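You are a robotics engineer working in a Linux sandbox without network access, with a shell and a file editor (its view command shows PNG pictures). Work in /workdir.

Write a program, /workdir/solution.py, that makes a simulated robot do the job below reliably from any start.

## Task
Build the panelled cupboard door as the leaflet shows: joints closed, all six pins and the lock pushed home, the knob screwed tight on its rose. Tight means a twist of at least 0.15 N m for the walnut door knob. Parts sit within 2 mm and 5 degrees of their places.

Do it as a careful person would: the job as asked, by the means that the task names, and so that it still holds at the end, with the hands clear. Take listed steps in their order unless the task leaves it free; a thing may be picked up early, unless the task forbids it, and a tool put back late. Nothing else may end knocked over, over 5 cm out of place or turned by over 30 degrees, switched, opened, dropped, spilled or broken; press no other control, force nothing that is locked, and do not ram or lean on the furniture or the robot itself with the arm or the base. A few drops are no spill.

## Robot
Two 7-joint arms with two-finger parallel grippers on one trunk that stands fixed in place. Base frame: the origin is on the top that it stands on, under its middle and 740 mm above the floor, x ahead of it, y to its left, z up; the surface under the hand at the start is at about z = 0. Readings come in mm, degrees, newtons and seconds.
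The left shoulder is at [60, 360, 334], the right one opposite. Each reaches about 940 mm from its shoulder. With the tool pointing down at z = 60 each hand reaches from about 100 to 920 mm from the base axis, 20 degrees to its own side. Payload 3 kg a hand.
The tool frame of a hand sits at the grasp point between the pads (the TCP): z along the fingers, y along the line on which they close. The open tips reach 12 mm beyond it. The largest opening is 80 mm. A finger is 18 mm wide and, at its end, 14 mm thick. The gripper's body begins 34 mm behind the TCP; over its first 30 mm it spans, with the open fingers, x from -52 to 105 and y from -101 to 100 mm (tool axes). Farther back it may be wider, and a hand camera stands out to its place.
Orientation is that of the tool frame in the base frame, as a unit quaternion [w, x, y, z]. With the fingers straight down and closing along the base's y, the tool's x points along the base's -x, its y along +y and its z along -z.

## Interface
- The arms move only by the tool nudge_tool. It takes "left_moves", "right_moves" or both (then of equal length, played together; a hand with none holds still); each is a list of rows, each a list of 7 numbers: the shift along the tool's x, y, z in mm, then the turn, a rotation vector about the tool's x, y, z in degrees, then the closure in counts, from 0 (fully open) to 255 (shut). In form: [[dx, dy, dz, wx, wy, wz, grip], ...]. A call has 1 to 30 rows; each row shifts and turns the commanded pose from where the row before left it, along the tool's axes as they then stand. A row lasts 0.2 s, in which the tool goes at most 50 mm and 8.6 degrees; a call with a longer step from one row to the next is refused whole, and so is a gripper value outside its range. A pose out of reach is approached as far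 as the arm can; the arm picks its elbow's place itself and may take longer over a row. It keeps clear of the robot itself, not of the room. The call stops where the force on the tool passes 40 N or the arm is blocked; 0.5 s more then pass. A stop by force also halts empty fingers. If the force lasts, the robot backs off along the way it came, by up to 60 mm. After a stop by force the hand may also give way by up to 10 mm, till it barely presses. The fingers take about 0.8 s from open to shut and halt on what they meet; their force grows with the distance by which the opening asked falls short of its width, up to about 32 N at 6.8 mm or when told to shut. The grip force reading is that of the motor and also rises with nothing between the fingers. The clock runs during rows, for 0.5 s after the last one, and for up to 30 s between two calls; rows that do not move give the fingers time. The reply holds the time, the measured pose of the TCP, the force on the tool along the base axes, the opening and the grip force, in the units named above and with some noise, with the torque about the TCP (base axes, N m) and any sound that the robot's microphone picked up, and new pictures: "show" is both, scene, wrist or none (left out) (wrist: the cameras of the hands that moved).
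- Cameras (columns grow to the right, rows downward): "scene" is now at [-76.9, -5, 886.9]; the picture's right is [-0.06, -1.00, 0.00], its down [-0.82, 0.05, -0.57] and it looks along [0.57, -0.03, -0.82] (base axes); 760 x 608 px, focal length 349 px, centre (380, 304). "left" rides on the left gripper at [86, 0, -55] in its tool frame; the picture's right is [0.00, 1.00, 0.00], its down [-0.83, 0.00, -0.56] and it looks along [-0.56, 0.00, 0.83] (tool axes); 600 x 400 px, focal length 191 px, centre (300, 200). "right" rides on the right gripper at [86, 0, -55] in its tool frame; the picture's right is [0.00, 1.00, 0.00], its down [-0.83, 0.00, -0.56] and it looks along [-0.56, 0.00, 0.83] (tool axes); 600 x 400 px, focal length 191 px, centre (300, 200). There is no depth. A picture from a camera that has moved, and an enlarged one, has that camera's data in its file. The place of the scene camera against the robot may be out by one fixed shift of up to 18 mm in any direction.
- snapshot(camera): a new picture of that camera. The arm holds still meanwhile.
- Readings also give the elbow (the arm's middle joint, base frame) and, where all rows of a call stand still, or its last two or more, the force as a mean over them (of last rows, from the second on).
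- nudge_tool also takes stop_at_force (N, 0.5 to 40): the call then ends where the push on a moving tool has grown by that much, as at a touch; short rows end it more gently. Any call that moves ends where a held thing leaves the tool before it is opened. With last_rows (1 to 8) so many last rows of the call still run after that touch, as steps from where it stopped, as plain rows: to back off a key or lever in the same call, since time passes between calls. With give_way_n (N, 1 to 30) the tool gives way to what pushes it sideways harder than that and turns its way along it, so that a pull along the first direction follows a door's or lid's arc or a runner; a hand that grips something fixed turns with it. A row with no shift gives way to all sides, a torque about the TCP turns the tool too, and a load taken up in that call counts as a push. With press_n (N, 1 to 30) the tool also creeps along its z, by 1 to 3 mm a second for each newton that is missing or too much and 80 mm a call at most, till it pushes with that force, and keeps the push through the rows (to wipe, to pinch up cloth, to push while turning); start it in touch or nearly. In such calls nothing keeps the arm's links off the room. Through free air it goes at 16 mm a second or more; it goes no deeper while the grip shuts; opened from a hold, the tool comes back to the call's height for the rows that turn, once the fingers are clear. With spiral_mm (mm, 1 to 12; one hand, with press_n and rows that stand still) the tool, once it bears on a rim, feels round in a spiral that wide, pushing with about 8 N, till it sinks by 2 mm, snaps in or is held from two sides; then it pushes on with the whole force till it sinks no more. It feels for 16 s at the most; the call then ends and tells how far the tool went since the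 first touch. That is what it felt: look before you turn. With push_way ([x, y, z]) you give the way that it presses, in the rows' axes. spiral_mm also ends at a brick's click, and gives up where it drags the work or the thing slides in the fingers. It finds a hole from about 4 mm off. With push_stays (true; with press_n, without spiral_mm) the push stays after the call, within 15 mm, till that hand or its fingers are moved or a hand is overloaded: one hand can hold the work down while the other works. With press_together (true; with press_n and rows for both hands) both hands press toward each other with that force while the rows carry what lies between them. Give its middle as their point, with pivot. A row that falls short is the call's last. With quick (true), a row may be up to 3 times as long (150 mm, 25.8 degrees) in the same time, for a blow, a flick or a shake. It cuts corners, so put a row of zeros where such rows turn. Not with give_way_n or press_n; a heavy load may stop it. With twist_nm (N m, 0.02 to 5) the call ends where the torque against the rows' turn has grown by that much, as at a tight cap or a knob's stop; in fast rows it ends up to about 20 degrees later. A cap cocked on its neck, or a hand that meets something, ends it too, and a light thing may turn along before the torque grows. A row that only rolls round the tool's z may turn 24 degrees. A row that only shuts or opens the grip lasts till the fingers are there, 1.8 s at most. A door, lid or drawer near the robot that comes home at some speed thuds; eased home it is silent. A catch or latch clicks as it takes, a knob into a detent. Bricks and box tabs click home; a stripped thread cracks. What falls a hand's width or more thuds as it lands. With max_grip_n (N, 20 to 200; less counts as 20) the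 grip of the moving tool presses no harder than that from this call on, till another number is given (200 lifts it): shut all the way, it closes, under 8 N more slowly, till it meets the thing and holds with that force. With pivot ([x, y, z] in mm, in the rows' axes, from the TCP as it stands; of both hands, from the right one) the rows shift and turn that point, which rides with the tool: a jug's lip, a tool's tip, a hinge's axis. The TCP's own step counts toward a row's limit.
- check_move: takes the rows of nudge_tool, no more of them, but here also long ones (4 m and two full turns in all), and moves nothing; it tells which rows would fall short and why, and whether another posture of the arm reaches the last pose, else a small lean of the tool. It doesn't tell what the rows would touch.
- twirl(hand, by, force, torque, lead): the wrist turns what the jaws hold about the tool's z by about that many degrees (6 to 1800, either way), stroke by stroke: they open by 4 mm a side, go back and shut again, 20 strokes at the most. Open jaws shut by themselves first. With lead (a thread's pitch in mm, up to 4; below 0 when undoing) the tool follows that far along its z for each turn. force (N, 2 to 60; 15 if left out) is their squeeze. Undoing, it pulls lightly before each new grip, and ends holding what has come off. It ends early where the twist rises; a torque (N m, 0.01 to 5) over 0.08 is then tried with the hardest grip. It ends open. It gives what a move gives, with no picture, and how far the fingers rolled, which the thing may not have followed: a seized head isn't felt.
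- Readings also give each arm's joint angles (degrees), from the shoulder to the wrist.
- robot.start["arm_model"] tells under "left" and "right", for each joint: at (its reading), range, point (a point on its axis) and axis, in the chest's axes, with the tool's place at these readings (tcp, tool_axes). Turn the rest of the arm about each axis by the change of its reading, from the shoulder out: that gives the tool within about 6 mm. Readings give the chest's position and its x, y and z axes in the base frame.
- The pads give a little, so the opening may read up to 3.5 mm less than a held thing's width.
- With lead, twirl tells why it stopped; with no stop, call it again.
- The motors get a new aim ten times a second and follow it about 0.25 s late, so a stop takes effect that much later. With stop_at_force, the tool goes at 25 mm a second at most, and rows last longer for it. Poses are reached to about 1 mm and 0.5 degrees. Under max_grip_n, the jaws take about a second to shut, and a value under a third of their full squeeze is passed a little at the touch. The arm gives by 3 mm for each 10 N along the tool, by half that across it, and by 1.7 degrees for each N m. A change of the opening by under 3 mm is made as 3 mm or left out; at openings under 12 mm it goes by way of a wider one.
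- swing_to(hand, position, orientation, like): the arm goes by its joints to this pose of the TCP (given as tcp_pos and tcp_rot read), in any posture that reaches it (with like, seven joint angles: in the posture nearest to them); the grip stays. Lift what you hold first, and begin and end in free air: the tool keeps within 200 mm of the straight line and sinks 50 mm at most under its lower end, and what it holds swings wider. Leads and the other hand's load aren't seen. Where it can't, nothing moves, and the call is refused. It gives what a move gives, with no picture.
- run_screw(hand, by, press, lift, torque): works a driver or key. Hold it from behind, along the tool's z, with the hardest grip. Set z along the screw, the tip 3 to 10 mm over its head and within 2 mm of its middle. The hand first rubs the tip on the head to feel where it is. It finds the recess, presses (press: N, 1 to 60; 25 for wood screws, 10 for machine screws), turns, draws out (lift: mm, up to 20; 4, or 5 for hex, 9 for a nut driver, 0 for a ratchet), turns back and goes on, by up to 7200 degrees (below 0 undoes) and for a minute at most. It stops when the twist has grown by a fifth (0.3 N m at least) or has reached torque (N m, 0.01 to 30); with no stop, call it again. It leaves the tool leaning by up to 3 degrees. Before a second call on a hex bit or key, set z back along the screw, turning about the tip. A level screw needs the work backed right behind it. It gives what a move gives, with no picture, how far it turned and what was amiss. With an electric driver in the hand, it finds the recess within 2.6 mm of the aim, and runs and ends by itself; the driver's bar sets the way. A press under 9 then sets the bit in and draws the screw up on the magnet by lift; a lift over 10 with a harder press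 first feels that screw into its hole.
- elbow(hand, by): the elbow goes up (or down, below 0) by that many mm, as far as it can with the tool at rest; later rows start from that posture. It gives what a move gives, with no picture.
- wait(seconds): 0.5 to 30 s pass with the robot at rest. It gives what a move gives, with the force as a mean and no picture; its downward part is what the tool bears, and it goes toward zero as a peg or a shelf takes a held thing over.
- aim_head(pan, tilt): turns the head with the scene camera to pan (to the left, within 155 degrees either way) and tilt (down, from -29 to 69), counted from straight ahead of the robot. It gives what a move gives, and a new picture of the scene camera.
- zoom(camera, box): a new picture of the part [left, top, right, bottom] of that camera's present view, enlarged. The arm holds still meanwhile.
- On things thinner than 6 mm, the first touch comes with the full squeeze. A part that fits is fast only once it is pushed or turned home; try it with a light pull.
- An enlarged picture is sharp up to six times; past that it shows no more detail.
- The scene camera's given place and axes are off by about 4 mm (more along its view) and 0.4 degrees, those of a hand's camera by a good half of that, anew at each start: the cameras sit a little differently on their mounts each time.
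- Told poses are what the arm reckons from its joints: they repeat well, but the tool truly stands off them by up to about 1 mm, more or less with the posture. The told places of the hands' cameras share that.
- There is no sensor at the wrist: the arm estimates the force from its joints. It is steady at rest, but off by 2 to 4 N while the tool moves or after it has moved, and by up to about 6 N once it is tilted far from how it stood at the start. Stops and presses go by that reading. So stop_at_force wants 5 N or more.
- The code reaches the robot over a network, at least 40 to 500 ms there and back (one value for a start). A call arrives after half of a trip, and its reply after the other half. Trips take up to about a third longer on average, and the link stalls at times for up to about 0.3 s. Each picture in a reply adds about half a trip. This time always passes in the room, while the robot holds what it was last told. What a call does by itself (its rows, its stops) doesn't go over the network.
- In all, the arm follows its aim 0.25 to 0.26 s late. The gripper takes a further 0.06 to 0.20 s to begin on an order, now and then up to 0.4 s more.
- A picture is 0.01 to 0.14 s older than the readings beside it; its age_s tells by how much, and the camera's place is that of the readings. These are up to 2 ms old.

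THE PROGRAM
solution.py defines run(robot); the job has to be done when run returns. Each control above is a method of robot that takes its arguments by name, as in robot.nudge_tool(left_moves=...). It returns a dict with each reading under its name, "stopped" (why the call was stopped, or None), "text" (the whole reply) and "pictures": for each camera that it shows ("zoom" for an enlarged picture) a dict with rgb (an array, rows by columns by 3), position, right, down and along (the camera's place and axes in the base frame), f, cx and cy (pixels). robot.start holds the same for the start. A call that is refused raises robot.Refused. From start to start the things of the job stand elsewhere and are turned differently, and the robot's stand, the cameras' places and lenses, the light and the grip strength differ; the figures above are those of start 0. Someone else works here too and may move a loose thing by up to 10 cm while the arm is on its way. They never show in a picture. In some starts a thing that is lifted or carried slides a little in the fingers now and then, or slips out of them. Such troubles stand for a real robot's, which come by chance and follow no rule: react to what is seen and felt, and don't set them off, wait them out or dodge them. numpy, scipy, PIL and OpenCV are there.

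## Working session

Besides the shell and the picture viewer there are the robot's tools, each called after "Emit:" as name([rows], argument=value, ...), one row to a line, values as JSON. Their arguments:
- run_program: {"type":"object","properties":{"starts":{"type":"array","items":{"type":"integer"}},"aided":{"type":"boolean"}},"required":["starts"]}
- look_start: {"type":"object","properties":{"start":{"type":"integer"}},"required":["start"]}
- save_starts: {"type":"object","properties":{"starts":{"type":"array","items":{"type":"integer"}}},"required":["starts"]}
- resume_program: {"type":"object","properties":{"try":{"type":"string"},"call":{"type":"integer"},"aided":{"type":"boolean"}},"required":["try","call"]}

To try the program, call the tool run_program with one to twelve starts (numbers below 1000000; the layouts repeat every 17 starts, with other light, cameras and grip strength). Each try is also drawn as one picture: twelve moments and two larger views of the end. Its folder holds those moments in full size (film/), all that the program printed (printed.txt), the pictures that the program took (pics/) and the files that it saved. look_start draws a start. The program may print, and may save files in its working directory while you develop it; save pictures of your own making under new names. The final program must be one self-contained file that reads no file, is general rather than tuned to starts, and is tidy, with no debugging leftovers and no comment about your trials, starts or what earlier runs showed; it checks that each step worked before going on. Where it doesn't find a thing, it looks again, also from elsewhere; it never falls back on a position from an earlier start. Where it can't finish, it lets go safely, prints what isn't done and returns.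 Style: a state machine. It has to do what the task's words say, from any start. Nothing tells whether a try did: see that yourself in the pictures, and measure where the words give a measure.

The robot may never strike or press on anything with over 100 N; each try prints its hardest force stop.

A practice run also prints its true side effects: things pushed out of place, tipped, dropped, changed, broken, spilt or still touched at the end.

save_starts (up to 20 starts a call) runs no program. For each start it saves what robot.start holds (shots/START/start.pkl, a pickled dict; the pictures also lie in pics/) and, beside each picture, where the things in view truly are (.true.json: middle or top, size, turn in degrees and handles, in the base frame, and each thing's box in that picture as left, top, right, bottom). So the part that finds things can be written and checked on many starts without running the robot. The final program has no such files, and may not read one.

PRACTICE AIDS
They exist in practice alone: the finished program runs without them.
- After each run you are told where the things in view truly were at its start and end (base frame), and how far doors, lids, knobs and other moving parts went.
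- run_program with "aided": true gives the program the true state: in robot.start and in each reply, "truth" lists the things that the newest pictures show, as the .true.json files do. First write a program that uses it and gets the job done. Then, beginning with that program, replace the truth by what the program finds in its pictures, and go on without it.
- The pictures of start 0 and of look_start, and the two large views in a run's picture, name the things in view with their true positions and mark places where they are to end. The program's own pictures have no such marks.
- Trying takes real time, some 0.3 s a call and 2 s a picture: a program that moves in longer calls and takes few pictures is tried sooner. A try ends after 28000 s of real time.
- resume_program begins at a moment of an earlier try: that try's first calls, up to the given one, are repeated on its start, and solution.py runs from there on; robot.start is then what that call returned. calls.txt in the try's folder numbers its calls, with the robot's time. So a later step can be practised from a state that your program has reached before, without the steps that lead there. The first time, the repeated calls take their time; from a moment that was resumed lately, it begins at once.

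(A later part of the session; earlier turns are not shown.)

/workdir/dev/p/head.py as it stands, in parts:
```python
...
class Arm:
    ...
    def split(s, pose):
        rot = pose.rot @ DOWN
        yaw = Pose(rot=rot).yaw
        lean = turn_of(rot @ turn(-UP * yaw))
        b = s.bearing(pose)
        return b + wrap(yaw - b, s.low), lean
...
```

View /workdir/tmp/rec_a.png

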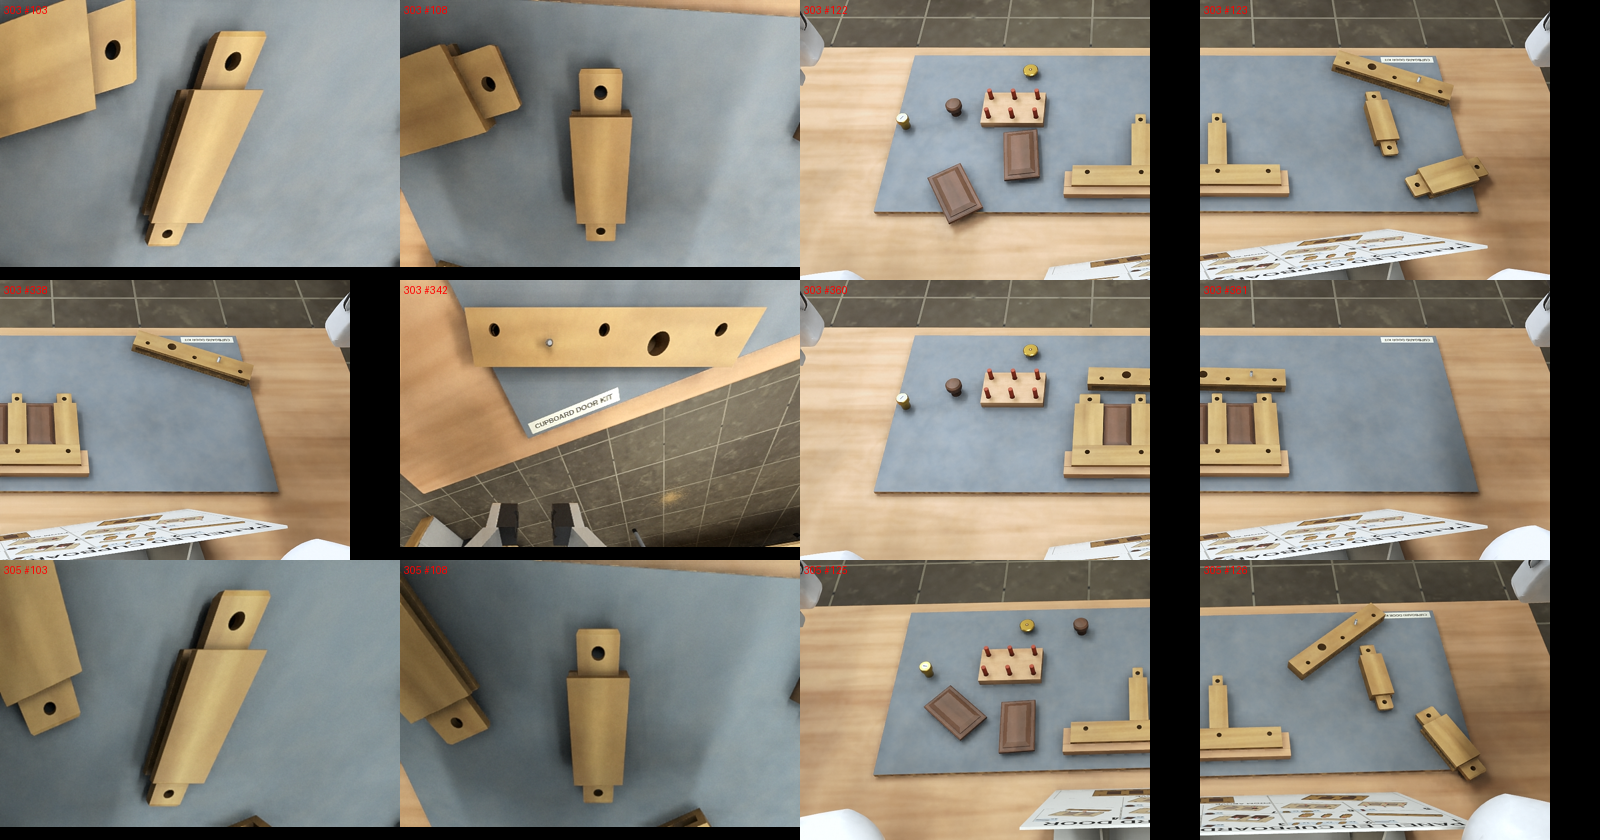

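View /workdir/tmp/rec_b.png

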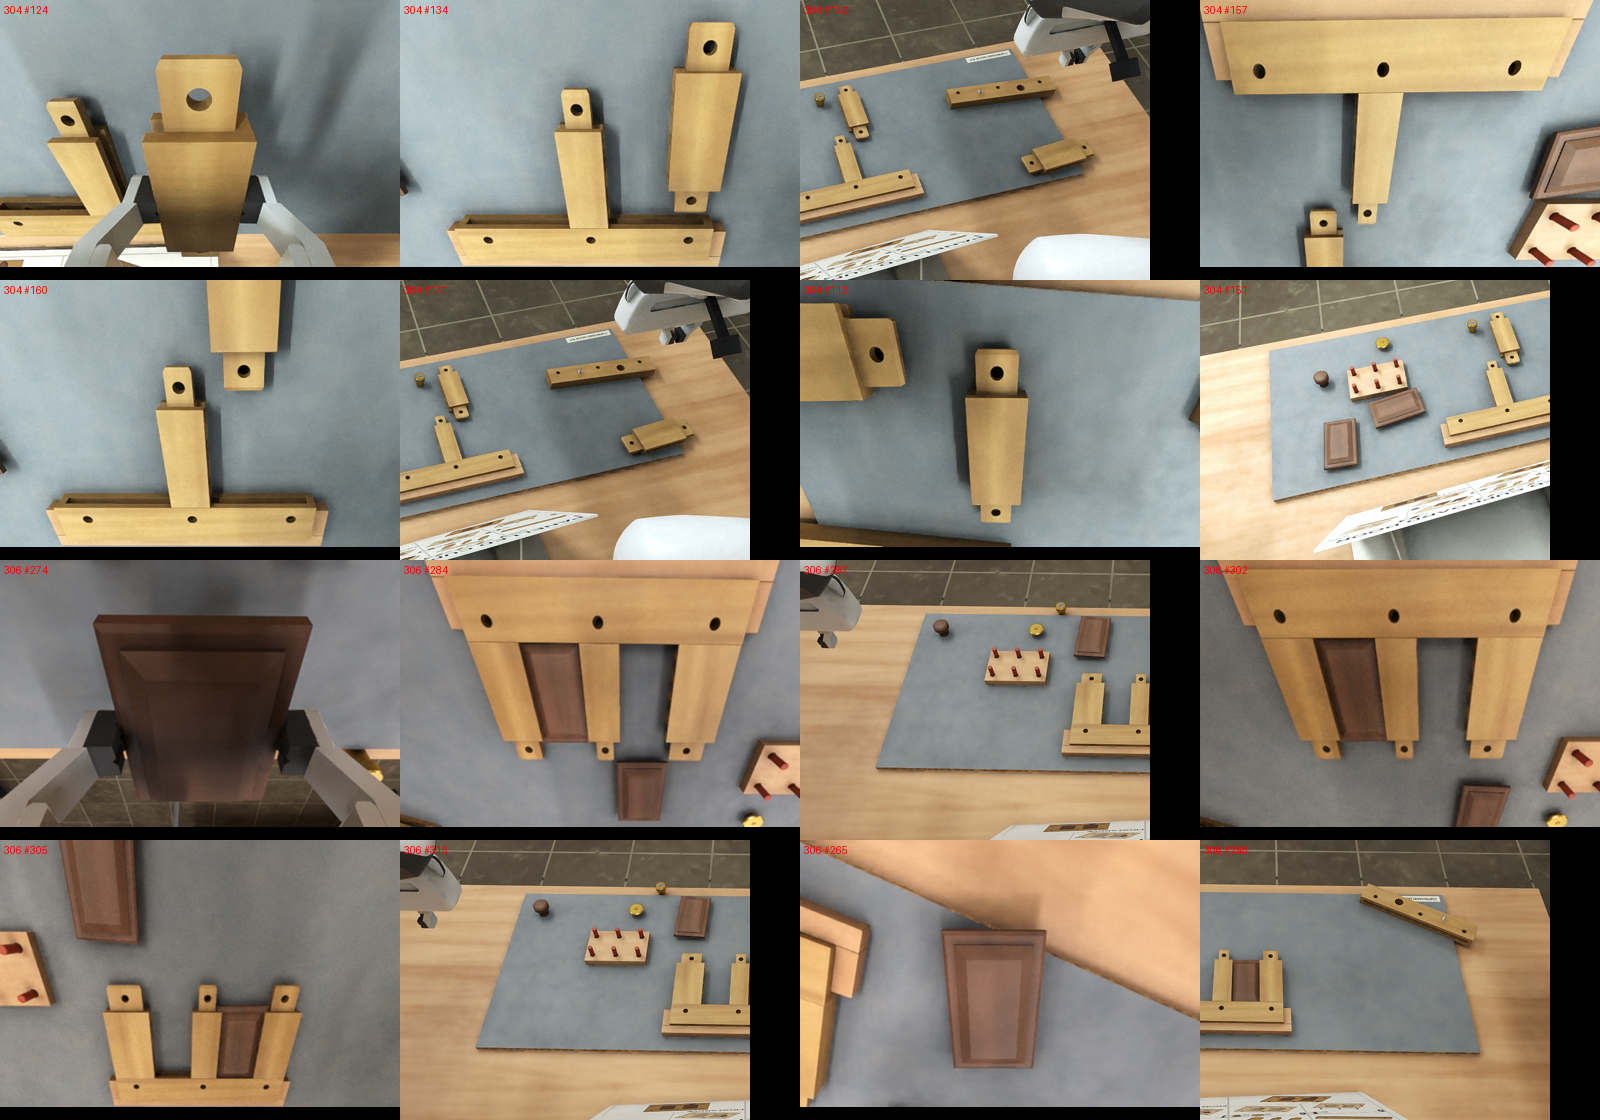

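Emit:
run_program(starts=[1026,1027,1028,1029,1030,5004,5005,5006,5007,5008,77001,77002], aided=false)

```text
start 1026: the program ran to its end; ended at 1101 s after 748 calls; force stops 0; side effects: none; picture: runs/046_start1026/film.png
truly, at the start (base frame, mm): top door rail middle [480.0, -217.0, 19.0], turned -87.0 degrees; narrow door rail middle [480.0, -140.0, 19.0], turned 88.0 degrees; wide door rail middle [450.0, -311.0, 19.0], turned -97.0 degrees; raised walnut panel middle [457.0, 225.0, 19.0], turned 0.0 degrees; raised walnut panel middle [431.0, 351.0, 19.0], turned -37.0 degrees; closing stile middle [618.0, -142.0, 25.0], turned 79.0 degrees; red joint pin middle [562.0, 225.0, 29.0], turned 90.0 degrees; red joint pin middle [562.0, 267.0, 29.0], turned 90.0 degrees; red joint pin middle [562.0, 309.0, 29.0], turned 90.0 degrees; red joint pin middle [604.0, 225.0, 29.0], turned 90.0 degrees; red joint pin middle [604.0, 267.0, 29.0], turned 90.0 degrees; red joint pin middle [604.0, 309.0, 29.0], turned 90.0 degrees; brass lock barrel middle [639.0, 76.0, 23.0], turned 80.0 degrees; brass knob rose middle [672.0, 245.0, 21.0], turned 90.0 degrees; walnut door knob middle [668.0, 170.0, 24.0], turned 147.0 degrees; cupboard door kit board middle [550.0, 45.0, 12.0], turned 90.0 degrees
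truly, at the end (base frame, mm): top door rail middle [501.0, -43.0, 19.0], turned 90.0 degrees; narrow door rail middle [501.0, 41.0, 19.0], turned 90.0 degrees; wide door rail middle [501.0, 130.0, 19.0], turned 90.0 degrees; raised walnut panel middle [501.0, 1.0, 19.0], turned 90.0 degrees; raised walnut panel middle [501.0, 81.0, 19.0], turned -89.0 degrees; closing stile middle [563.0, 45.0, 25.0], turned 90.0 degrees; red joint pin middle [557.0, 129.0, 29.0], turned 79.0 degrees; red joint pin middle [445.0, 129.0, 29.0], turned 57.0 degrees; red joint pin middle [445.0, -44.0, 29.0], turned 56.0 degrees; red joint pin middle [445.0, 40.0, 29.0], turned 56.0 degrees; red joint pin middle [557.0, 40.0, 29.0], turned 56.0 degrees; red joint pin middle [557.0, -44.0, 29.0], turned 57.0 degrees; brass lock barrel middle [566.0, 86.0, 25.0], turned 91.0 degrees; brass knob rose middle [566.0, -1.0, 31.0], turned 86.0 degrees; walnut door knob middle [565.0, -2.0, 48.0], turned 120.0 degrees
The door is built.

start 1027: the program ran to its end; ended at 1152 s after 717 calls; force stops 0; side effects: none; picture: runs/046_start1027/film.png
truly, at the start (base frame, mm): top door rail middle [591.0, -360.0, 19.0], turned 94.0 degrees; narrow door rail middle [455.0, -247.0, 19.0], turned -174.0 degrees; wide door rail middle [447.0, -450.0, 19.0], turned 68.0 degrees; raised walnut panel middle [476.0, 152.0, 19.0], turned 106.0 degrees; raised walnut panel middle [458.0, 250.0, 19.0], turned 86.0 degrees; closing stile middle [660.0, -213.0, 25.0], turned 131.0 degrees; red joint pin middle [562.0, 125.0, 29.0], turned 90.0 degrees; red joint pin middle [562.0, 167.0, 29.0], turned 90.0 degrees; red joint pin middle [562.0, 209.0, 29.0], turned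 90.0 degrees; red joint pin middle [604.0, 125.0, 29.0], turned 90.0 degrees; red joint pin middle [604.0, 167.0, 29.0], turned 90.0 degrees; red joint pin middle [604.0, 209.0, 29.0], turned 90.0 degrees; brass lock barrel middle [516.0, 327.0, 23.0], turned 145.0 degrees; brass knob rose middle [672.0, 145.0, 21.0], turned 90.0 degrees; walnut door knob middle [567.0, 270.0, 24.0], turned 29.0 degrees; cupboard door kit board middle [550.0, -55.0, 12.0], turned 90.0 degrees
truly, at the end (base frame, mm): top door rail middle [501.0, -144.0, 19.0], turned 90.0 degrees; narrow door rail middle [501.0, -60.0, 19.0], turned -90.0 degrees; wide door rail middle [501.0, 29.0, 19.0], turned 90.0 degrees; raised walnut panel middle [500.0, -20.0, 19.0], turned 90.0 degrees; raised walnut panel middle [500.0, -100.0, 19.0], turned 90.0 degrees; closing stile middle [563.0, -55.0, 25.0], turned 90.0 degrees; red joint pin middle [445.0, 29.0, 29.0], turned 92.0 degrees; red joint pin middle [445.0, -144.0, 29.0], turned 58.0 degrees; red joint pin middle [445.0, -60.0, 29.0], turned 89.0 degrees; red joint pin middle [556.0, -144.0, 29.0], turned 87.0 degrees; red joint pin middle [556.0, -60.0, 29.0], turned 58.0 degrees; red joint pin middle [556.0, 29.0, 29.0], turned 80.0 degrees; brass lock barrel middle [565.0, -15.0, 25.0], turned 90.0 degrees; brass knob rose middle [564.0, -102.0, 31.0], turned 90.0 degrees; walnut door knob middle [565.0, -102.0, 48.0], turned -20.0 degrees
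The door is built.

start 1028: the program ran to its end; ended at 1247 s after 702 calls; force stops 0; side effects: none; picture: runs/046_start1028/film.png
truly, at the start (base frame, mm): top door rail middle [480.0, -217.0, 19.0], turned -87.0 degrees; narrow door rail middle [480.0, -140.0, 19.0], turned 88.0 degrees; wide door rail middle [541.0, -322.0, 19.0], turned 79.0 degrees; raised walnut panel middle [458.0, 245.0, 19.0], turned 93.0 degrees; raised walnut panel middle [424.0, 363.0, 19.0], turned 71.0 degrees; closing stile middle [704.0, -228.0, 25.0], turned 86.0 degrees; red joint pin middle [562.0, 225.0, 29.0], turned 90.0 degrees; red joint pin middle [562.0, 267.0, 29.0], turned 90.0 degrees; red joint pin middle [562.0, 309.0, 29.0], turned 90.0 degrees; red joint pin middle [604.0, 225.0, 29.0], turned 90.0 degrees; red joint pin middle [604.0, 267.0, 29.0], turned 90.0 degrees; red joint pin middle [604.0, 309.0, 29.0], turned 90.0 degrees; brass lock barrel middle [635.0, 165.0, 23.0], turned -140.0 degrees; brass knob rose middle [672.0, 245.0, 21.0], turned 90.0 degrees; walnut door knob middle [682.0, 196.0, 24.0], turned 135.0 degrees; cupboard door kit board middle [550.0, 45.0, 12.0], turned 90.0 degrees
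truly, at the end (base frame, mm): top door rail middle [501.0, -44.0, 19.0], turned 90.0 degrees; narrow door rail middle [501.0, 40.0, 19.0], turned 90.0 degrees; wide door rail middle [501.0, 129.0, 19.0], turned 90.0 degrees; raised walnut panel middle [501.0, 81.0, 19.0], turned 90.0 degrees; raised walnut panel middle [501.0, 1.0, 19.0], turned 90.0 degrees; closing stile middle [563.0, 45.0, 25.0], turned 90.0 degrees; red joint pin middle [445.0, -44.0, 29.0], turned 79.0 degrees; red joint pin middle [557.0, -44.0, 29.0], turned 56.0 degrees; red joint pin middle [445.0, 40.0, 29.0], turned 57.0 degrees; red joint pin middle [557.0, 40.0, 29.0], turned 56.0 degrees; red joint pin middle [557.0, 129.0, 29.0], turned 57.0 degrees; red joint pin middle [445.0, 129.0, 29.0], turned 56.0 degrees; brass lock barrel middle [566.0, 85.0, 25.0], turned -90.0 degrees; brass knob rose middle [565.0, -2.0, 31.0], turned 122.0 degrees; walnut door knob middle [565.0, -2.0, 48.0], turned 110.0 degrees
The door is built.

start 1029: the program ran to its end; ended at 1001 s after 720 calls; force stops 0; side effects: none; picture: runs/046_start1029/film.png
truly, at the start (base frame, mm): top door rail middle [272.0, -146.0, 19.0], turned 41.0 degrees; narrow door rail middle [311.0, -85.0, 19.0], turned 43.0 degrees; wide door rail middle [177.0, -168.0, 19.0], turned -138.0 degrees; raised walnut panel middle [568.0, 203.0, 19.0], turned 48.0 degrees; raised walnut panel middle [642.0, 277.0, 19.0], turned 41.0 degrees; closing stile middle [397.0, -241.0, 25.0], turned 67.0 degrees; red joint pin middle [627.0, 116.0, 29.0], turned 45.0 degrees; red joint pin middle [657.0, 145.0, 29.0], turned 45.0 degrees; red joint pin middle [687.0, 175.0, 29.0], turned 45.0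 degrees; red joint pin middle [657.0, 86.0, 29.0], turned 45.0 degrees; red joint pin middle [687.0, 116.0, 29.0], turned 45.0 degrees; red joint pin middle [716.0, 145.0, 29.0], turned 45.0 degrees; brass lock barrel middle [613.0, 56.0, 23.0], turned -43.0 degrees; brass knob rose middle [719.0, 52.0, 21.0], turned 45.0 degrees; walnut door knob middle [747.0, 224.0, 24.0], turned -113.0 degrees; cupboard door kit board middle [491.0, -3.0, 12.0], turned 45.0 degrees
truly, at the end (base frame, mm): top door rail middle [394.0, -31.0, 19.0], turned 45.0 degrees; narrow door rail middle [453.0, 28.0, 19.0], turned 45.0 degrees; wide door rail middle [516.0, 91.0, 19.0], turned 45.0 degrees; raised walnut panel middle [426.0, -1.0, 19.0], turned 45.0 degrees; raised walnut panel middle [482.0, 56.0, 19.0], turned 45.0 degrees; closing stile middle [501.0, -12.0, 25.0], turned 45.0 degrees; red joint pin middle [433.0, -71.0, 29.0], turned 11.0 degrees; red joint pin middle [556.0, 52.0, 29.0], turned 12.0 degrees; red joint pin middle [493.0, -11.0, 29.0], turned 11.0 degrees; red joint pin middle [414.0, 68.0, 29.0], turned 56.0 degrees; red joint pin middle [477.0, 131.0, 29.0], turned 56.0 degrees; red joint pin middle [354.0, 8.0, 29.0], turned 11.0 degrees; brass lock barrel middle [531.0, 14.0, 25.0], turned -136.0 degrees; brass knob rose middle [469.0, -47.0, 31.0], turned 46.0 degrees; walnut door knob middle [469.0, -47.0, 48.0], turned -172.0 degrees; cupboard door leaflet middle [239.0, 173.0, 133.0], turned 41.0 degrees
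The door is built.

start 1030: the program ran to its end; ended at 1011 s after 714 calls; force stops 0; side effects: none; picture: runs/046_start1030/film.png
truly, at the start (base frame, mm): top door rail middle [430.0, -417.0, 19.0], turned -87.0 degrees; narrow door rail middle [430.0, -340.0, 19.0], turned 88.0 degrees; wide door rail middle [413.0, -527.0, 19.0], turned 109.0 degrees; raised walnut panel middle [408.0, 45.0, 19.0], turned 93.0 degrees; raised walnut panel middle [369.0, 150.0, 19.0], turned -125.0 degrees; closing stile middle [578.0, -280.0, 25.0], turned 94.0 degrees; red joint pin middle [512.0, 25.0, 29.0], turned 90.0 degrees; red joint pin middle [512.0, 67.0, 29.0], turned 90.0 degrees; red joint pin middle [512.0, 109.0, 29.0], turned 90.0 degrees; red joint pin middle [554.0, 25.0, 29.0], turned 90.0 degrees; red joint pin middle [554.0, 67.0, 29.0], turned 90.0 degrees; red joint pin middle [554.0, 109.0, 29.0], turned 90.0 degrees; brass lock barrel middle [463.0, 213.0, 23.0], turned 52.0 degrees; brass knob rose middle [622.0, 45.0, 21.0], turned 90.0 degrees; walnut door knob middle [521.0, 216.0, 24.0], turned -179.0 degrees; cupboard door kit board middle [500.0, -155.0, 12.0], turned 90.0 degrees
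truly, at the end (base frame, mm): top door rail middle [451.0, -244.0, 19.0], turned 90.0 degrees; narrow door rail middle [451.0, -160.0, 19.0], turned 90.0 degrees; wide door rail middle [451.0, -71.0, 19.0], turned 90.0 degrees; raised walnut panel middle [451.0, -200.0, 19.0], turned 89.0 degrees; raised walnut panel middle [451.0, -121.0, 19.0], turned -90.0 degrees; closing stile middle [513.0, -154.0, 25.0], turned 90.0 degrees; red joint pin middle [506.0, -243.0, 29.0], turned 56.0 degrees; red joint pin middle [395.0, -71.0, 29.0], turned 100.0 degrees; red joint pin middle [395.0, -244.0, 29.0], turned 56.0 degrees; red joint pin middle [395.0, -160.0, 29.0], turned 91.0 degrees; red joint pin middle [507.0, -70.0, 29.0], turned 56.0 degrees; red joint pin middle [507.0, -159.0, 29.0], turned 57.0 degrees; brass lock barrel middle [516.0, -114.0, 25.0], turned 90.0 degrees; brass knob rose middle [515.0, -202.0, 31.0], turned 60.0 degrees; walnut door knob middle [515.0, -201.0, 48.0], turned 96.0 degrees; hanging stile middle [388.0, -155.0, 19.0], turned 90.0 degrees
The door is built.

start 5004: the program ran to its end; ended at 1235 s after 745 calls; force stops 0; side effects: none; picture: runs/046_start5004/film.png
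truly, at the start (base frame, mm): top door rail middle [480.0, -217.0, 19.0], turned -87.0 degrees; narrow door rail middle [480.0, -140.0, 19.0], turned 88.0 degrees; wide door rail middle [450.0, -311.0, 19.0], turned -97.0 degrees; raised walnut panel middle [457.0, 225.0, 19.0], turned 0.0 degrees; raised walnut panel middle [431.0, 351.0, 19.0], turned -37.0 degrees; closing stile middle [618.0, -142.0, 25.0], turned 79.0 degrees; red joint pin middle [562.0, 225.0, 29.0], turned 90.0 degrees; red joint pin middle [562.0, 267.0, 29.0], turned 90.0 degrees; red joint pin middle [562.0, 309.0, 29.0], turned 90.0 degrees; red joint pin middle [604.0, 225.0, 29.0], turned 90.0 degrees; red joint pin middle [604.0, 267.0, 29.0], turned 90.0 degrees; red joint pin middle [604.0, 309.0, 29.0], turned 90.0 degrees; brass lock barrel middle [639.0, 76.0, 23.0], turned 80.0 degrees; brass knob rose middle [672.0, 245.0, 21.0], turned 90.0 degrees; walnut door knob middle [668.0, 170.0, 24.0], turned 147.0 degrees; cupboard door kit board middle [550.0, 45.0, 12.0], turned 90.0 degrees
truly, at the end (base frame, mm): top door rail middle [501.0, -43.0, 19.0], turned 90.0 degrees; narrow door rail middle [501.0, 41.0, 19.0], turned 90.0 degrees; wide door rail middle [501.0, 130.0, 19.0], turned 90.0 degrees; raised walnut panel middle [501.0, 1.0, 19.0], turned 91.0 degrees; raised walnut panel middle [501.0, 81.0, 19.0], turned -89.0 degrees; closing stile middle [563.0, 46.0, 25.0], turned 90.0 degrees; red joint pin middle [445.0, 130.0, 29.0], turned 56.0 degrees; red joint pin middle [557.0, 130.0, 29.0], turned 56.0 degrees; red joint pin middle [445.0, -44.0, 29.0], turned 56.0 degrees; red joint pin middle [557.0, 41.0, 29.0], turned 56.0 degrees; red joint pin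 middle [557.0, -43.0, 29.0], turned 57.0 degrees; red joint pin middle [445.0, 41.0, 29.0], turned 56.0 degrees; brass lock barrel middle [566.0, 86.0, 25.0], turned 91.0 degrees; brass knob rose middle [565.0, -2.0, 31.0], turned 91.0 degrees; walnut door knob middle [565.0, -1.0, 48.0], turned 118.0 degrees
The door is built.

start 5005: the program ran to its end; ended at 1110 s after 690 calls; force stops 0; side effects: none; picture: runs/046_start5005/film.png
truly, at the start (base frame, mm): top door rail middle [591.0, -360.0, 19.0], turned 94.0 degrees; narrow door rail middle [455.0, -247.0, 19.0], turned -174.0 degrees; wide door rail middle [447.0, -450.0, 19.0], turned 68.0 degrees; raised walnut panel middle [476.0, 152.0, 19.0], turned 106.0 degrees; raised walnut panel middle [458.0, 250.0, 19.0], turned 86.0 degrees; closing stile middle [660.0, -213.0, 25.0], turned 131.0 degrees; red joint pin middle [562.0, 125.0, 29.0], turned 90.0 degrees; red joint pin middle [562.0, 167.0, 29.0], turned 90.0 degrees; red joint pin middle [562.0, 209.0, 29.0], turned 90.0 degrees; red joint pin middle [604.0, 125.0, 29.0], turned 90.0 degrees; red joint pin middle [604.0, 167.0, 29.0], turned 90.0 degrees; red joint pin middle [604.0, 209.0, 29.0], turned 90.0 degrees; brass lock barrel middle [516.0, 327.0, 23.0], turned 145.0 degrees; brass knob rose middle [672.0, 145.0, 21.0], turned 90.0 degrees; walnut door knob middle [567.0, 270.0, 24.0], turned 29.0 degrees; cupboard door kit board middle [550.0, -55.0, 12.0], turned 90.0 degrees
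truly, at the end (base frame, mm): top door rail middle [500.0, -143.0, 19.0], turned 90.0 degrees; narrow door rail middle [501.0, -59.0, 19.0], turned -90.0 degrees; wide door rail middle [501.0, 30.0, 19.0], turned 90.0 degrees; raised walnut panel middle [501.0, -99.0, 19.0], turned 91.0 degrees; raised walnut panel middle [501.0, -19.0, 19.0], turned 91.0 degrees; closing stile middle [563.0, -54.0, 25.0], turned 90.0 degrees; red joint pin middle [445.0, -144.0, 29.0], turned 101.0 degrees; red joint pin middle [556.0, 30.0, 29.0], turned 57.0 degrees; red joint pin middle [556.0, -144.0, 29.0], turned 56.0 degrees; red joint pin middle [445.0, -60.0, 29.0], turned 57.0 degrees; red joint pin middle [556.0, -60.0, 29.0], turned 57.0 degrees; red joint pin middle [445.0, 29.0, 29.0], turned 79.0 degrees; brass lock barrel middle [565.0, -14.0, 25.0], turned 91.0 degrees; brass knob rose middle [565.0, -101.0, 31.0], turned 90.0 degrees; walnut door knob middle [565.0, -101.0, 48.0], turned -5.0 degrees
The door is built.

start 5006: the program ran to its end; ended at 929 s after 647 calls; force stops 0; side effects: none; picture: runs/046_start5006/film.png
truly, at the start (base frame, mm): top door rail middle [480.0, -217.0, 19.0], turned -87.0 degrees; narrow door rail middle [480.0, -140.0, 19.0], turned 88.0 degrees; wide door rail middle [541.0, -322.0, 19.0], turned 79.0 degrees; raised walnut panel middle [458.0, 245.0, 19.0], turned 93.0 degrees; raised walnut panel middle [424.0, 363.0, 19.0], turned 71.0 degrees; closing stile middle [704.0, -228.0, 25.0], turned 86.0 degrees; red joint pin middle [562.0, 225.0, 29.0], turned 90.0 degrees; red joint pin middle [562.0, 267.0, 29.0], turned 90.0 degrees; red joint pin middle [562.0, 309.0, 29.0],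 turned 90.0 degrees; red joint pin middle [604.0, 225.0, 29.0], turned 90.0 degrees; red joint pin middle [604.0, 267.0, 29.0], turned 90.0 degrees; red joint pin middle [604.0, 309.0, 29.0], turned 90.0 degrees; brass lock barrel middle [635.0, 165.0, 23.0], turned -140.0 degrees; brass knob rose middle [672.0, 245.0, 21.0], turned 90.0 degrees; walnut door knob middle [682.0, 196.0, 24.0], turned 135.0 degrees; cupboard door kit board middle [550.0, 45.0, 12.0], turned 90.0 degrees
truly, at the end (base frame, mm): top door rail middle [501.0, -44.0, 19.0], turned 90.0 degrees; narrow door rail middle [501.0, 40.0, 19.0], turned 90.0 degrees; wide door rail middle [501.0, 129.0, 19.0], turned 90.0 degrees; raised walnut panel middle [501.0, 79.0, 19.0], turned 90.0 degrees; raised walnut panel middle [500.0, 0.0, 19.0], turned 90.0 degrees; closing stile middle [563.0, 45.0, 25.0], turned 90.0 degrees; red joint pin middle [445.0, 129.0, 29.0], turned 56.0 degrees; red joint pin middle [445.0, 40.0, 29.0], turned 56.0 degrees; red joint pin middle [445.0, -44.0, 29.0], turned 79.0 degrees; red joint pin middle [556.0, 40.0, 29.0], turned 57.0 degrees; red joint pin middle [556.0, 129.0, 29.0], turned 57.0 degrees; red joint pin middle [556.0, -44.0, 29.0], turned 56.0 degrees; brass lock barrel middle [566.0, 86.0, 25.0], turned -88.0 degrees; brass knob rose middle [565.0, -2.0, 31.0], turned 122.0 degrees; walnut door knob middle [565.0, -2.0, 48.0], turned 110.0 degrees
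The door is built.

start 5007: the program ran to its end; ended at 1381 s after 925 calls; force stops 0; side effects: none; picture: runs/046_start5007/film.png
truly, at the start (base frame, mm): top door rail middle [272.0, -146.0, 19.0], turned 41.0 degrees; narrow door rail middle [311.0, -85.0, 19.0], turned 43.0 degrees; wide door rail middle [177.0, -168.0, 19.0], turned -138.0 degrees; raised walnut panel middle [568.0, 203.0, 19.0], turned 48.0 degrees; raised walnut panel middle [642.0, 277.0, 19.0], turned 41.0 degrees; closing stile middle [397.0, -241.0, 25.0], turned 67.0 degrees; red joint pin middle [627.0, 116.0, 29.0], turned 45.0 degrees; red joint pin middle [657.0, 145.0, 29.0], turned 45.0 degrees; red joint pin middle [687.0, 175.0, 29.0], turned 45.0 degrees; red joint pin middle [657.0, 86.0, 29.0], turned 45.0 degrees; red joint pin middle [687.0, 116.0, 29.0], turned 45.0 degrees; red joint pin middle [716.0, 145.0, 29.0], turned 45.0 degrees; brass lock barrel middle [613.0, 56.0, 23.0], turned -43.0 degrees; brass knob rose middle [719.0, 52.0, 21.0], turned 45.0 degrees; walnut door knob middle [747.0, 224.0, 24.0], turned -113.0 degrees; hanging stile middle [413.0, 75.0, 19.0], turned 45.0 degrees
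truly, at the end (base frame, mm): top door rail middle [392.0, -30.0, 19.0], turned 45.0 degrees; narrow door rail middle [451.0, 29.0, 19.0], turned 45.0 degrees; wide door rail middle [514.0, 93.0, 19.0], turned 45.0 degrees; raised walnut panel middle [480.0, 57.0, 19.0], turned 45.0 degrees; raised walnut panel middle [424.0, 0.0, 19.0], turned 45.0 degrees; closing stile middle [499.0, -11.0, 25.0], turned 45.0 degrees; red joint pin middle [474.0, 132.0, 29.0], turned 56.0 degrees; red joint pin middle [352.0, 9.0, 29.0], turned 11.0 degrees; red joint pin middle [554.0, 53.0, 29.0], turned 56.0 degrees; red joint pin middle [412.0, 69.0, 29.0], turned 56.0 degrees; red joint pin middle [491.0, -10.0, 29.0], turned 35.0 degrees; red joint pin middle [432.0, -69.0, 29.0], turned 11.0 degrees; brass lock barrel middle [529.0, 16.0, 25.0], turned -135.0 degrees; brass knob rose middle [468.0, -46.0, 31.0], turned 45.0 degrees; walnut door knob middle [467.0, -46.0, 48.0], turned -29.0 degrees; cupboard door leaflet middle [239.0, 173.0, 133.0], turned 41.0 degrees
The door is built.

start 5008: the program ran to its end; ended at 1131 s after 734 calls; force stops 0; side effects: none; picture: runs/046_start5008/film.png
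truly, at the start (base frame, mm): top door rail middle [430.0, -417.0, 19.0], turned -87.0 degrees; narrow door rail middle [430.0, -340.0, 19.0], turned 88.0 degrees; wide door rail middle [413.0, -527.0, 19.0], turned 109.0 degrees; raised walnut panel middle [408.0, 45.0, 19.0], turned 93.0 degrees; raised walnut panel middle [369.0, 150.0, 19.0], turned -125.0 degrees; closing stile middle [578.0, -280.0, 25.0], turned 94.0 degrees; red joint pin middle [512.0, 25.0, 29.0], turned 90.0 degrees; red joint pin middle [512.0, 67.0, 29.0], turned 90.0 degrees; red joint pin middle [512.0, 109.0, 29.0], turned 90.0 degrees; red joint pin middle [554.0, 25.0, 29.0], turned 90.0 degrees; red joint pin middle [554.0, 67.0, 29.0], turned 90.0 degrees; red joint pin middle [554.0, 109.0, 29.0], turned 90.0 degrees; brass lock barrel middle [463.0, 213.0, 23.0], turned 52.0 degrees; brass knob rose middle [622.0, 45.0, 21.0], turned 90.0 degrees; walnut door knob middle [521.0, 216.0, 24.0], turned -179.0 degrees; cupboard door kit board middle [500.0, -155.0, 12.0], turned 90.0 degrees
truly, at the end (base frame, mm): top door rail middle [451.0, -245.0, 19.0], turned 90.0 degrees; narrow door rail middle [451.0, -161.0, 19.0], turned 90.0 degrees; wide door rail middle [451.0, -72.0, 19.0], turned 90.0 degrees; raised walnut panel middle [451.0, -201.0, 19.0], turned 89.0 degrees; raised walnut panel middle [451.0, -122.0, 19.0], turned -90.0 degrees; closing stile middle [513.0, -156.0, 25.0], turned 90.0 degrees; red joint pin middle [395.0, -244.0, 29.0], turned 56.0 degrees; red joint pin middle [395.0, -160.0, 29.0], turned 88.0 degrees; red joint pin middle [507.0, -72.0, 29.0], turned 56.0 degrees; red joint pin middle [395.0, -71.0, 29.0], turned 101.0 degrees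; red joint pin middle [506.0, -161.0, 29.0], turned 56.0 degrees; red joint pin middle [506.0, -245.0, 29.0], turned 56.0 degrees; brass lock barrel middle [515.0, -116.0, 25.0], turned 90.0 degrees; brass knob rose middle [515.0, -203.0, 31.0], turned 61.0 degrees; walnut door knob middle [515.0, -203.0, 48.0], turned 92.0 degrees; hanging stile middle [388.0, -155.0, 19.0], turned 90.0 degrees
The door is built.

start 77001: the program ran to its end; ended at 1171 s after 699 calls; force stops 0; side effects: none; picture: runs/046_start77001/film.png
truly, at the start (base frame, mm): top door rail middle [480.0, -217.0, 19.0], turned -87.0 degrees; narrow door rail middle [480.0, -140.0, 19.0], turned 88.0 degrees; wide door rail middle [541.0, -322.0, 19.0], turned 79.0 degrees; raised walnut panel middle [458.0, 245.0, 19.0], turned 93.0 degrees; raised walnut panel middle [424.0, 363.0, 19.0], turned 71.0 degrees; closing stile middle [704.0, -228.0, 25.0], turned 86.0 degrees; red joint pin middle [562.0, 225.0, 29.0], turned 90.0 degrees; red joint pin middle [562.0, 267.0, 29.0], turned 90.0 degrees; red joint pin middle [562.0, 309.0, 29.0], turned 90.0 degrees; red joint pin middle [604.0, 225.0, 29.0], turned 90.0 degrees; red joint pin middle [604.0, 267.0, 29.0], turned 90.0 degrees; red joint pin middle [604.0, 309.0, 29.0], turned 90.0 degrees; brass lock barrel middle [635.0, 165.0, 23.0], turned -140.0 degrees; brass knob rose middle [672.0, 245.0, 21.0], turned 90.0 degrees; walnut door knob middle [682.0, 196.0, 24.0], turned 135.0 degrees; hanging stile middle [439.0, 45.0, 19.0], turned 90.0 degrees
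truly, at the end (base frame, mm): top door rail middle [502.0, -43.0, 19.0], turned 90.0 degrees; narrow door rail middle [501.0, 41.0, 19.0], turned 90.0 degrees; wide door rail middle [501.0, 130.0, 19.0], turned 90.0 degrees; raised walnut panel middle [502.0, 2.0, 19.0], turned 91.0 degrees; raised walnut panel middle [501.0, 81.0, 19.0], turned 91.0 degrees; closing stile middle [564.0, 46.0, 25.0], turned 90.0 degrees; red joint pin middle [446.0, -43.0, 29.0], turned 79.0 degrees; red joint pin middle [445.0, 41.0, 29.0], turned 57.0 degrees; red joint pin middle [445.0, 130.0, 29.0], turned 57.0 degrees; red joint pin middle [557.0, 41.0, 29.0], turned 57.0 degrees; red joint pin middle [557.0, 130.0, 29.0], turned 57.0 degrees; red joint pin middle [558.0, -43.0, 29.0], turned 57.0 degrees; brass lock barrel middle [566.0, 86.0, 25.0], turned -90.0 degrees; brass knob rose middle [566.0, -1.0, 31.0], turned 117.0 degrees; walnut door knob middle [566.0, -1.0, 48.0], turned 109.0 degrees
The door is built.

start 77002: the program ran to its end; ended at 1427 s after 844 calls; force stops 0; side effects: none; picture: runs/046_start77002/film.png
truly, at the start (base frame, mm): top door rail middle [272.0, -146.0, 19.0], turned 41.0 degrees; narrow door rail middle [311.0, -85.0, 19.0], turned 43.0 degrees; wide door rail middle [177.0, -168.0, 19.0], turned -138.0 degrees; raised walnut panel middle [568.0, 203.0, 19.0], turned 48.0 degrees; raised walnut panel middle [642.0, 277.0, 19.0], turned 41.0 degrees; closing stile middle [397.0, -241.0, 25.0], turned 67.0 degrees; red joint pin middle [627.0, 116.0, 29.0], turned 45.0 degrees; red joint pin middle [657.0, 145.0, 29.0], turned 45.0 degrees; red joint pin middle [687.0, 175.0, 29.0], turned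 45.0 degrees; red joint pin middle [657.0, 86.0, 29.0], turned 45.0 degrees; red joint pin middle [687.0, 116.0, 29.0], turned 45.0 degrees; red joint pin middle [716.0, 145.0, 29.0], turned 45.0 degrees; brass lock barrel middle [613.0, 56.0, 23.0], turned -43.0 degrees; brass knob rose middle [719.0, 52.0, 21.0], turned 45.0 degrees; walnut door knob middle [747.0, 224.0, 24.0], turned -113.0 degrees; cupboard door kit board middle [491.0, -3.0, 12.0], turned 45.0 degrees
truly, at the end (base frame, mm): top door rail middle [394.0, -32.0, 19.0], turned 45.0 degrees; narrow door rail middle [453.0, 28.0, 19.0], turned 45.0 degrees; wide door rail middle [516.0, 91.0, 19.0], turned 45.0 degrees; raised walnut panel middle [481.0, 56.0, 19.0], turned 45.0 degrees; raised walnut panel middle [424.0, 0.0, 19.0], turned 45.0 degrees; closing stile middle [501.0, -13.0, 25.0], turned 45.0 degrees; red joint pin middle [556.0, 51.0, 29.0], turned 34.0 degrees; red joint pin middle [413.0, 67.0, 29.0], turned 56.0 degrees; red joint pin middle [493.0, -12.0, 29.0], turned 11.0 degrees; red joint pin middle [354.0, 8.0, 29.0], turned 11.0 degrees; red joint pin middle [433.0, -72.0, 29.0], turned 11.0 degrees; red joint pin middle [476.0, 130.0, 29.0], turned 11.0 degrees; brass lock barrel middle [531.0, 13.0, 25.0], turned -134.0 degrees; brass knob rose middle [469.0, -48.0, 31.0], turned 47.0 degrees; walnut door knob middle [469.0, -47.0, 48.0], turned -41.0 degrees; cupboard door leaflet middle [239.0, 173.0, 133.0], turned 41.0 degrees
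The door is built.
```

```bash
cd /workdir; for d in runs/046_start*; do echo -n "$d  snapshots at: "; grep snapshot $d/calls.txt | awk '{printf "%s(%ss) ",$1,$2}'; echo -n " twirls: "; grep -c twirl $d/calls.txt; cmp $d/solution.py solution.py; done
cat > tmp/check46.py <<'EOF'
import numpy as np
h9=(412.7,75.3)
E={1026:((439,45),0,[(501,-43),(501,41),(501,130),(501,1),(501,81),(563,45),(445,-44),(445,40),(445,129),(557,-44),(557,40),(557,129),(566,86),(566,-1),(565,-2)]),
1027:((439,-55),0,[(501,-144),(501,-60),(501,29),(500,-100),(500,-20),(563,-55),(445,-144),(445,-60),(445,29),(556,-144),(556,-60),(556,29),(565,-15),(564,-102),(565,-102)]),
1028:((439,45),0,[(501,-44),(501,40),(501,129),(501,1),(501,81),(563,45),(445,-44),(445,40),(445,129),(557,-44),(557,40),(557,129),(566,85),(565,-2),(565,-2)]),
1029:(h9,-45,[(394,-31),(453,28),(516,91),(426,-1),(482,56),(501,-12),(354,8),(414,68),(477,131),(433,-71),(493,-11),(556,52),(531,14),(469,-47),(469,-47)]),
1030:((389,-155),0,[(451,-244),(451,-160),(451,-71),(451,-200),(451,-121),(513,-154),(395,-244),(395,-160),(395,-71),(506,-243),(507,-159),(507,-70),(516,-114),(515,-202),(515,-201)]),
5004:((439,45),0,[(501,-43),(501,41),(501,130),(501,1),(501,81),(563,46),(445,-44),(445,41),(445,130),(557,-43),(557,41),(557,130),(566,86),(565,-2),(565,-1)]),
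5005:((439,-55),0,[(500,-143),(501,-59),(501,30),(501,-99),(501,-19),(563,-54),(445,-144),(445,-60),(445,29),(556,-144),(556,-60),(556,30),(565,-14),(565,-101),(565,-101)]),
5006:((439,45),0,[(501,-44),(501,40),(501,129),(500,0),(501,79),(563,45),(445,-44),(445,40),(445,129),(556,-44),(556,40),(556,129),(566,86),(565,-2),(565,-2)]),
5007:(h9,-45,[(392,-30),(451,29),(514,93),(424,0),(480,57),(499,-11),(352,9),(412,69),(474,132),(432,-69),(491,-10),(554,53),(529,16),(468,-46),(467,-46)]),
5008:((389,-155),0,[(451,-245),(451,-161),(451,-72),(451,-201),(451,-122),(513,-156),(395,-244),(395,-160),(395,-71),(506,-245),(506,-161),(507,-72),(515,-116),(515,-203),(515,-203)]),
77001:((439,45),0,[(502,-43),(501,41),(501,130),(502,2),(501,81),(564,46),(446,-43),(445,41),(445,130),(558,-43),(557,41),(557,130),(566,86),(566,-1),(566,-1)]),
77002:(h9,-45,[(394,-32),(453,28),(516,91),(424,0),(481,56),(501,-13),(354,8),(413,67),(476,130),(433,-72),(493,-12),(556,51),(531,13),(469,-48),(469,-47)])}
H=np.array([(62,-89),(62,-5),(62,84),(62,-45),(62,35),(124,0),(6,-89),(6,-5),(6,84),(118,-89),(118,-5),(118,84),(127,40),(127,-47),(127,-47)])
N='top narrow wide panel panel closing pin pin pin pin pin pin lock rose knob'.split()
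np.set_printoptions(precision=1,suppress=True,linewidth=200)
for s,(h,a,P) in E.items():
    c,sn=np.cos(np.radians(a)),np.sin(np.radians(a)); d=(np.array(P)-h)@np.array([[c,-sn],[sn,c]])-H
    n=np.linalg.norm(d,axis=1); own=d[6:9].mean(0); m=np.linalg.norm(d-own,axis=1)
    print(s,'vs start: worst',N[n.argmax()],d[n.argmax()],'| hanging stile (by its pins)',own,'| vs it: worst',N[m.argmax()],round(m.max(),1))
EOF
python3 tmp/check46.py
```

```text
runs/046_start1026  snapshots at: 5(5.7s) 38(58.3s)  twirls: 3
runs/046_start1027  snapshots at: 5(6.0s) 38(59.6s) 653(923.4s)  twirls: 3
runs/046_start1028  snapshots at: 5(6.7s) 38(70.9s) 58(108.2s)  twirls: 3
runs/046_start1029  snapshots at: 5(5.7s) 39(59.7s)  twirls: 3
runs/046_start1030  snapshots at: 5(4.7s) 38(51.6s) 127(170.8s)  twirls: 3
runs/046_start5004  snapshots at: 5(6.6s) 38(61.8s)  twirls: 3
runs/046_start5005  snapshots at: 5(6.2s) 38(59.9s)  twirls: 3
runs/046_start5006  snapshots at: 5(6.2s) 38(55.1s)  twirls: 3
runs/046_start5007  snapshots at: 5(6.0s) 39(59.6s) 602(747.0s) 765(980.6s) 781(998.8s)  twirls: 4
runs/046_start5008  snapshots at: 5(6.0s) 38(57.7s) 174(253.2s)  twirls: 3
runs/046_start77001  snapshots at: 5(6.4s) 38(63.5s)  twirls: 3
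runs/046_start77002  snapshots at: 5(7.0s) 39(71.6s) 407(605.1s) 535(796.6s) 595(885.2s)  twirls: 3
1026 vs start: worst top [0. 1.] | hanging stile (by its pins) [0. 0.] | vs it: worst top 1.0
1027 vs start: worst rose [-2.  0.] | hanging stile (by its pins) [0. 0.] | vs it: worst rose 2.0
1028 vs start: worst panel [0. 1.] | hanging stile (by its pins) [0. 0.] | vs it: worst panel 1.0
1029 vs start: worst panel [1.4 0.5] | hanging stile (by its pins) [0.1 0.5] | vs it: worst panel 1.3
1030 vs start: worst pin [-1.  1.] | hanging stile (by its pins) [0. 0.] | vs it: worst pin 1.4
5004 vs start: worst knob [-1.  1.] | hanging stile (by its pins) [0.  0.7] | vs it: worst rose 1.2
5005 vs start: worst top [-1.  1.] | hanging stile (by its pins) [0. 0.] | vs it: worst top 1.4
5006 vs start: worst panel [-1.  0.] | hanging stile (by its pins) [0. 0.] | vs it: worst panel 1.0
5007 vs start: worst wide [-2.9  0.1] | hanging stile (by its pins) [-2.3 -0.4] | vs it: worst panel 1.5
5008 vs start: worst panel [ 0. -2.] | hanging stile (by its pins) [0. 0.] | vs it: worst panel 2.0
77001 vs start: worst panel [1. 2.] | hanging stile (by its pins) [0.3 1. ] | vs it: worst panel 1.2
77002 vs start: worst pin [ 0.5 -0.8] | hanging stile (by its pins) [ 0.1 -0.4] | vs it: worst knob 1.1
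```

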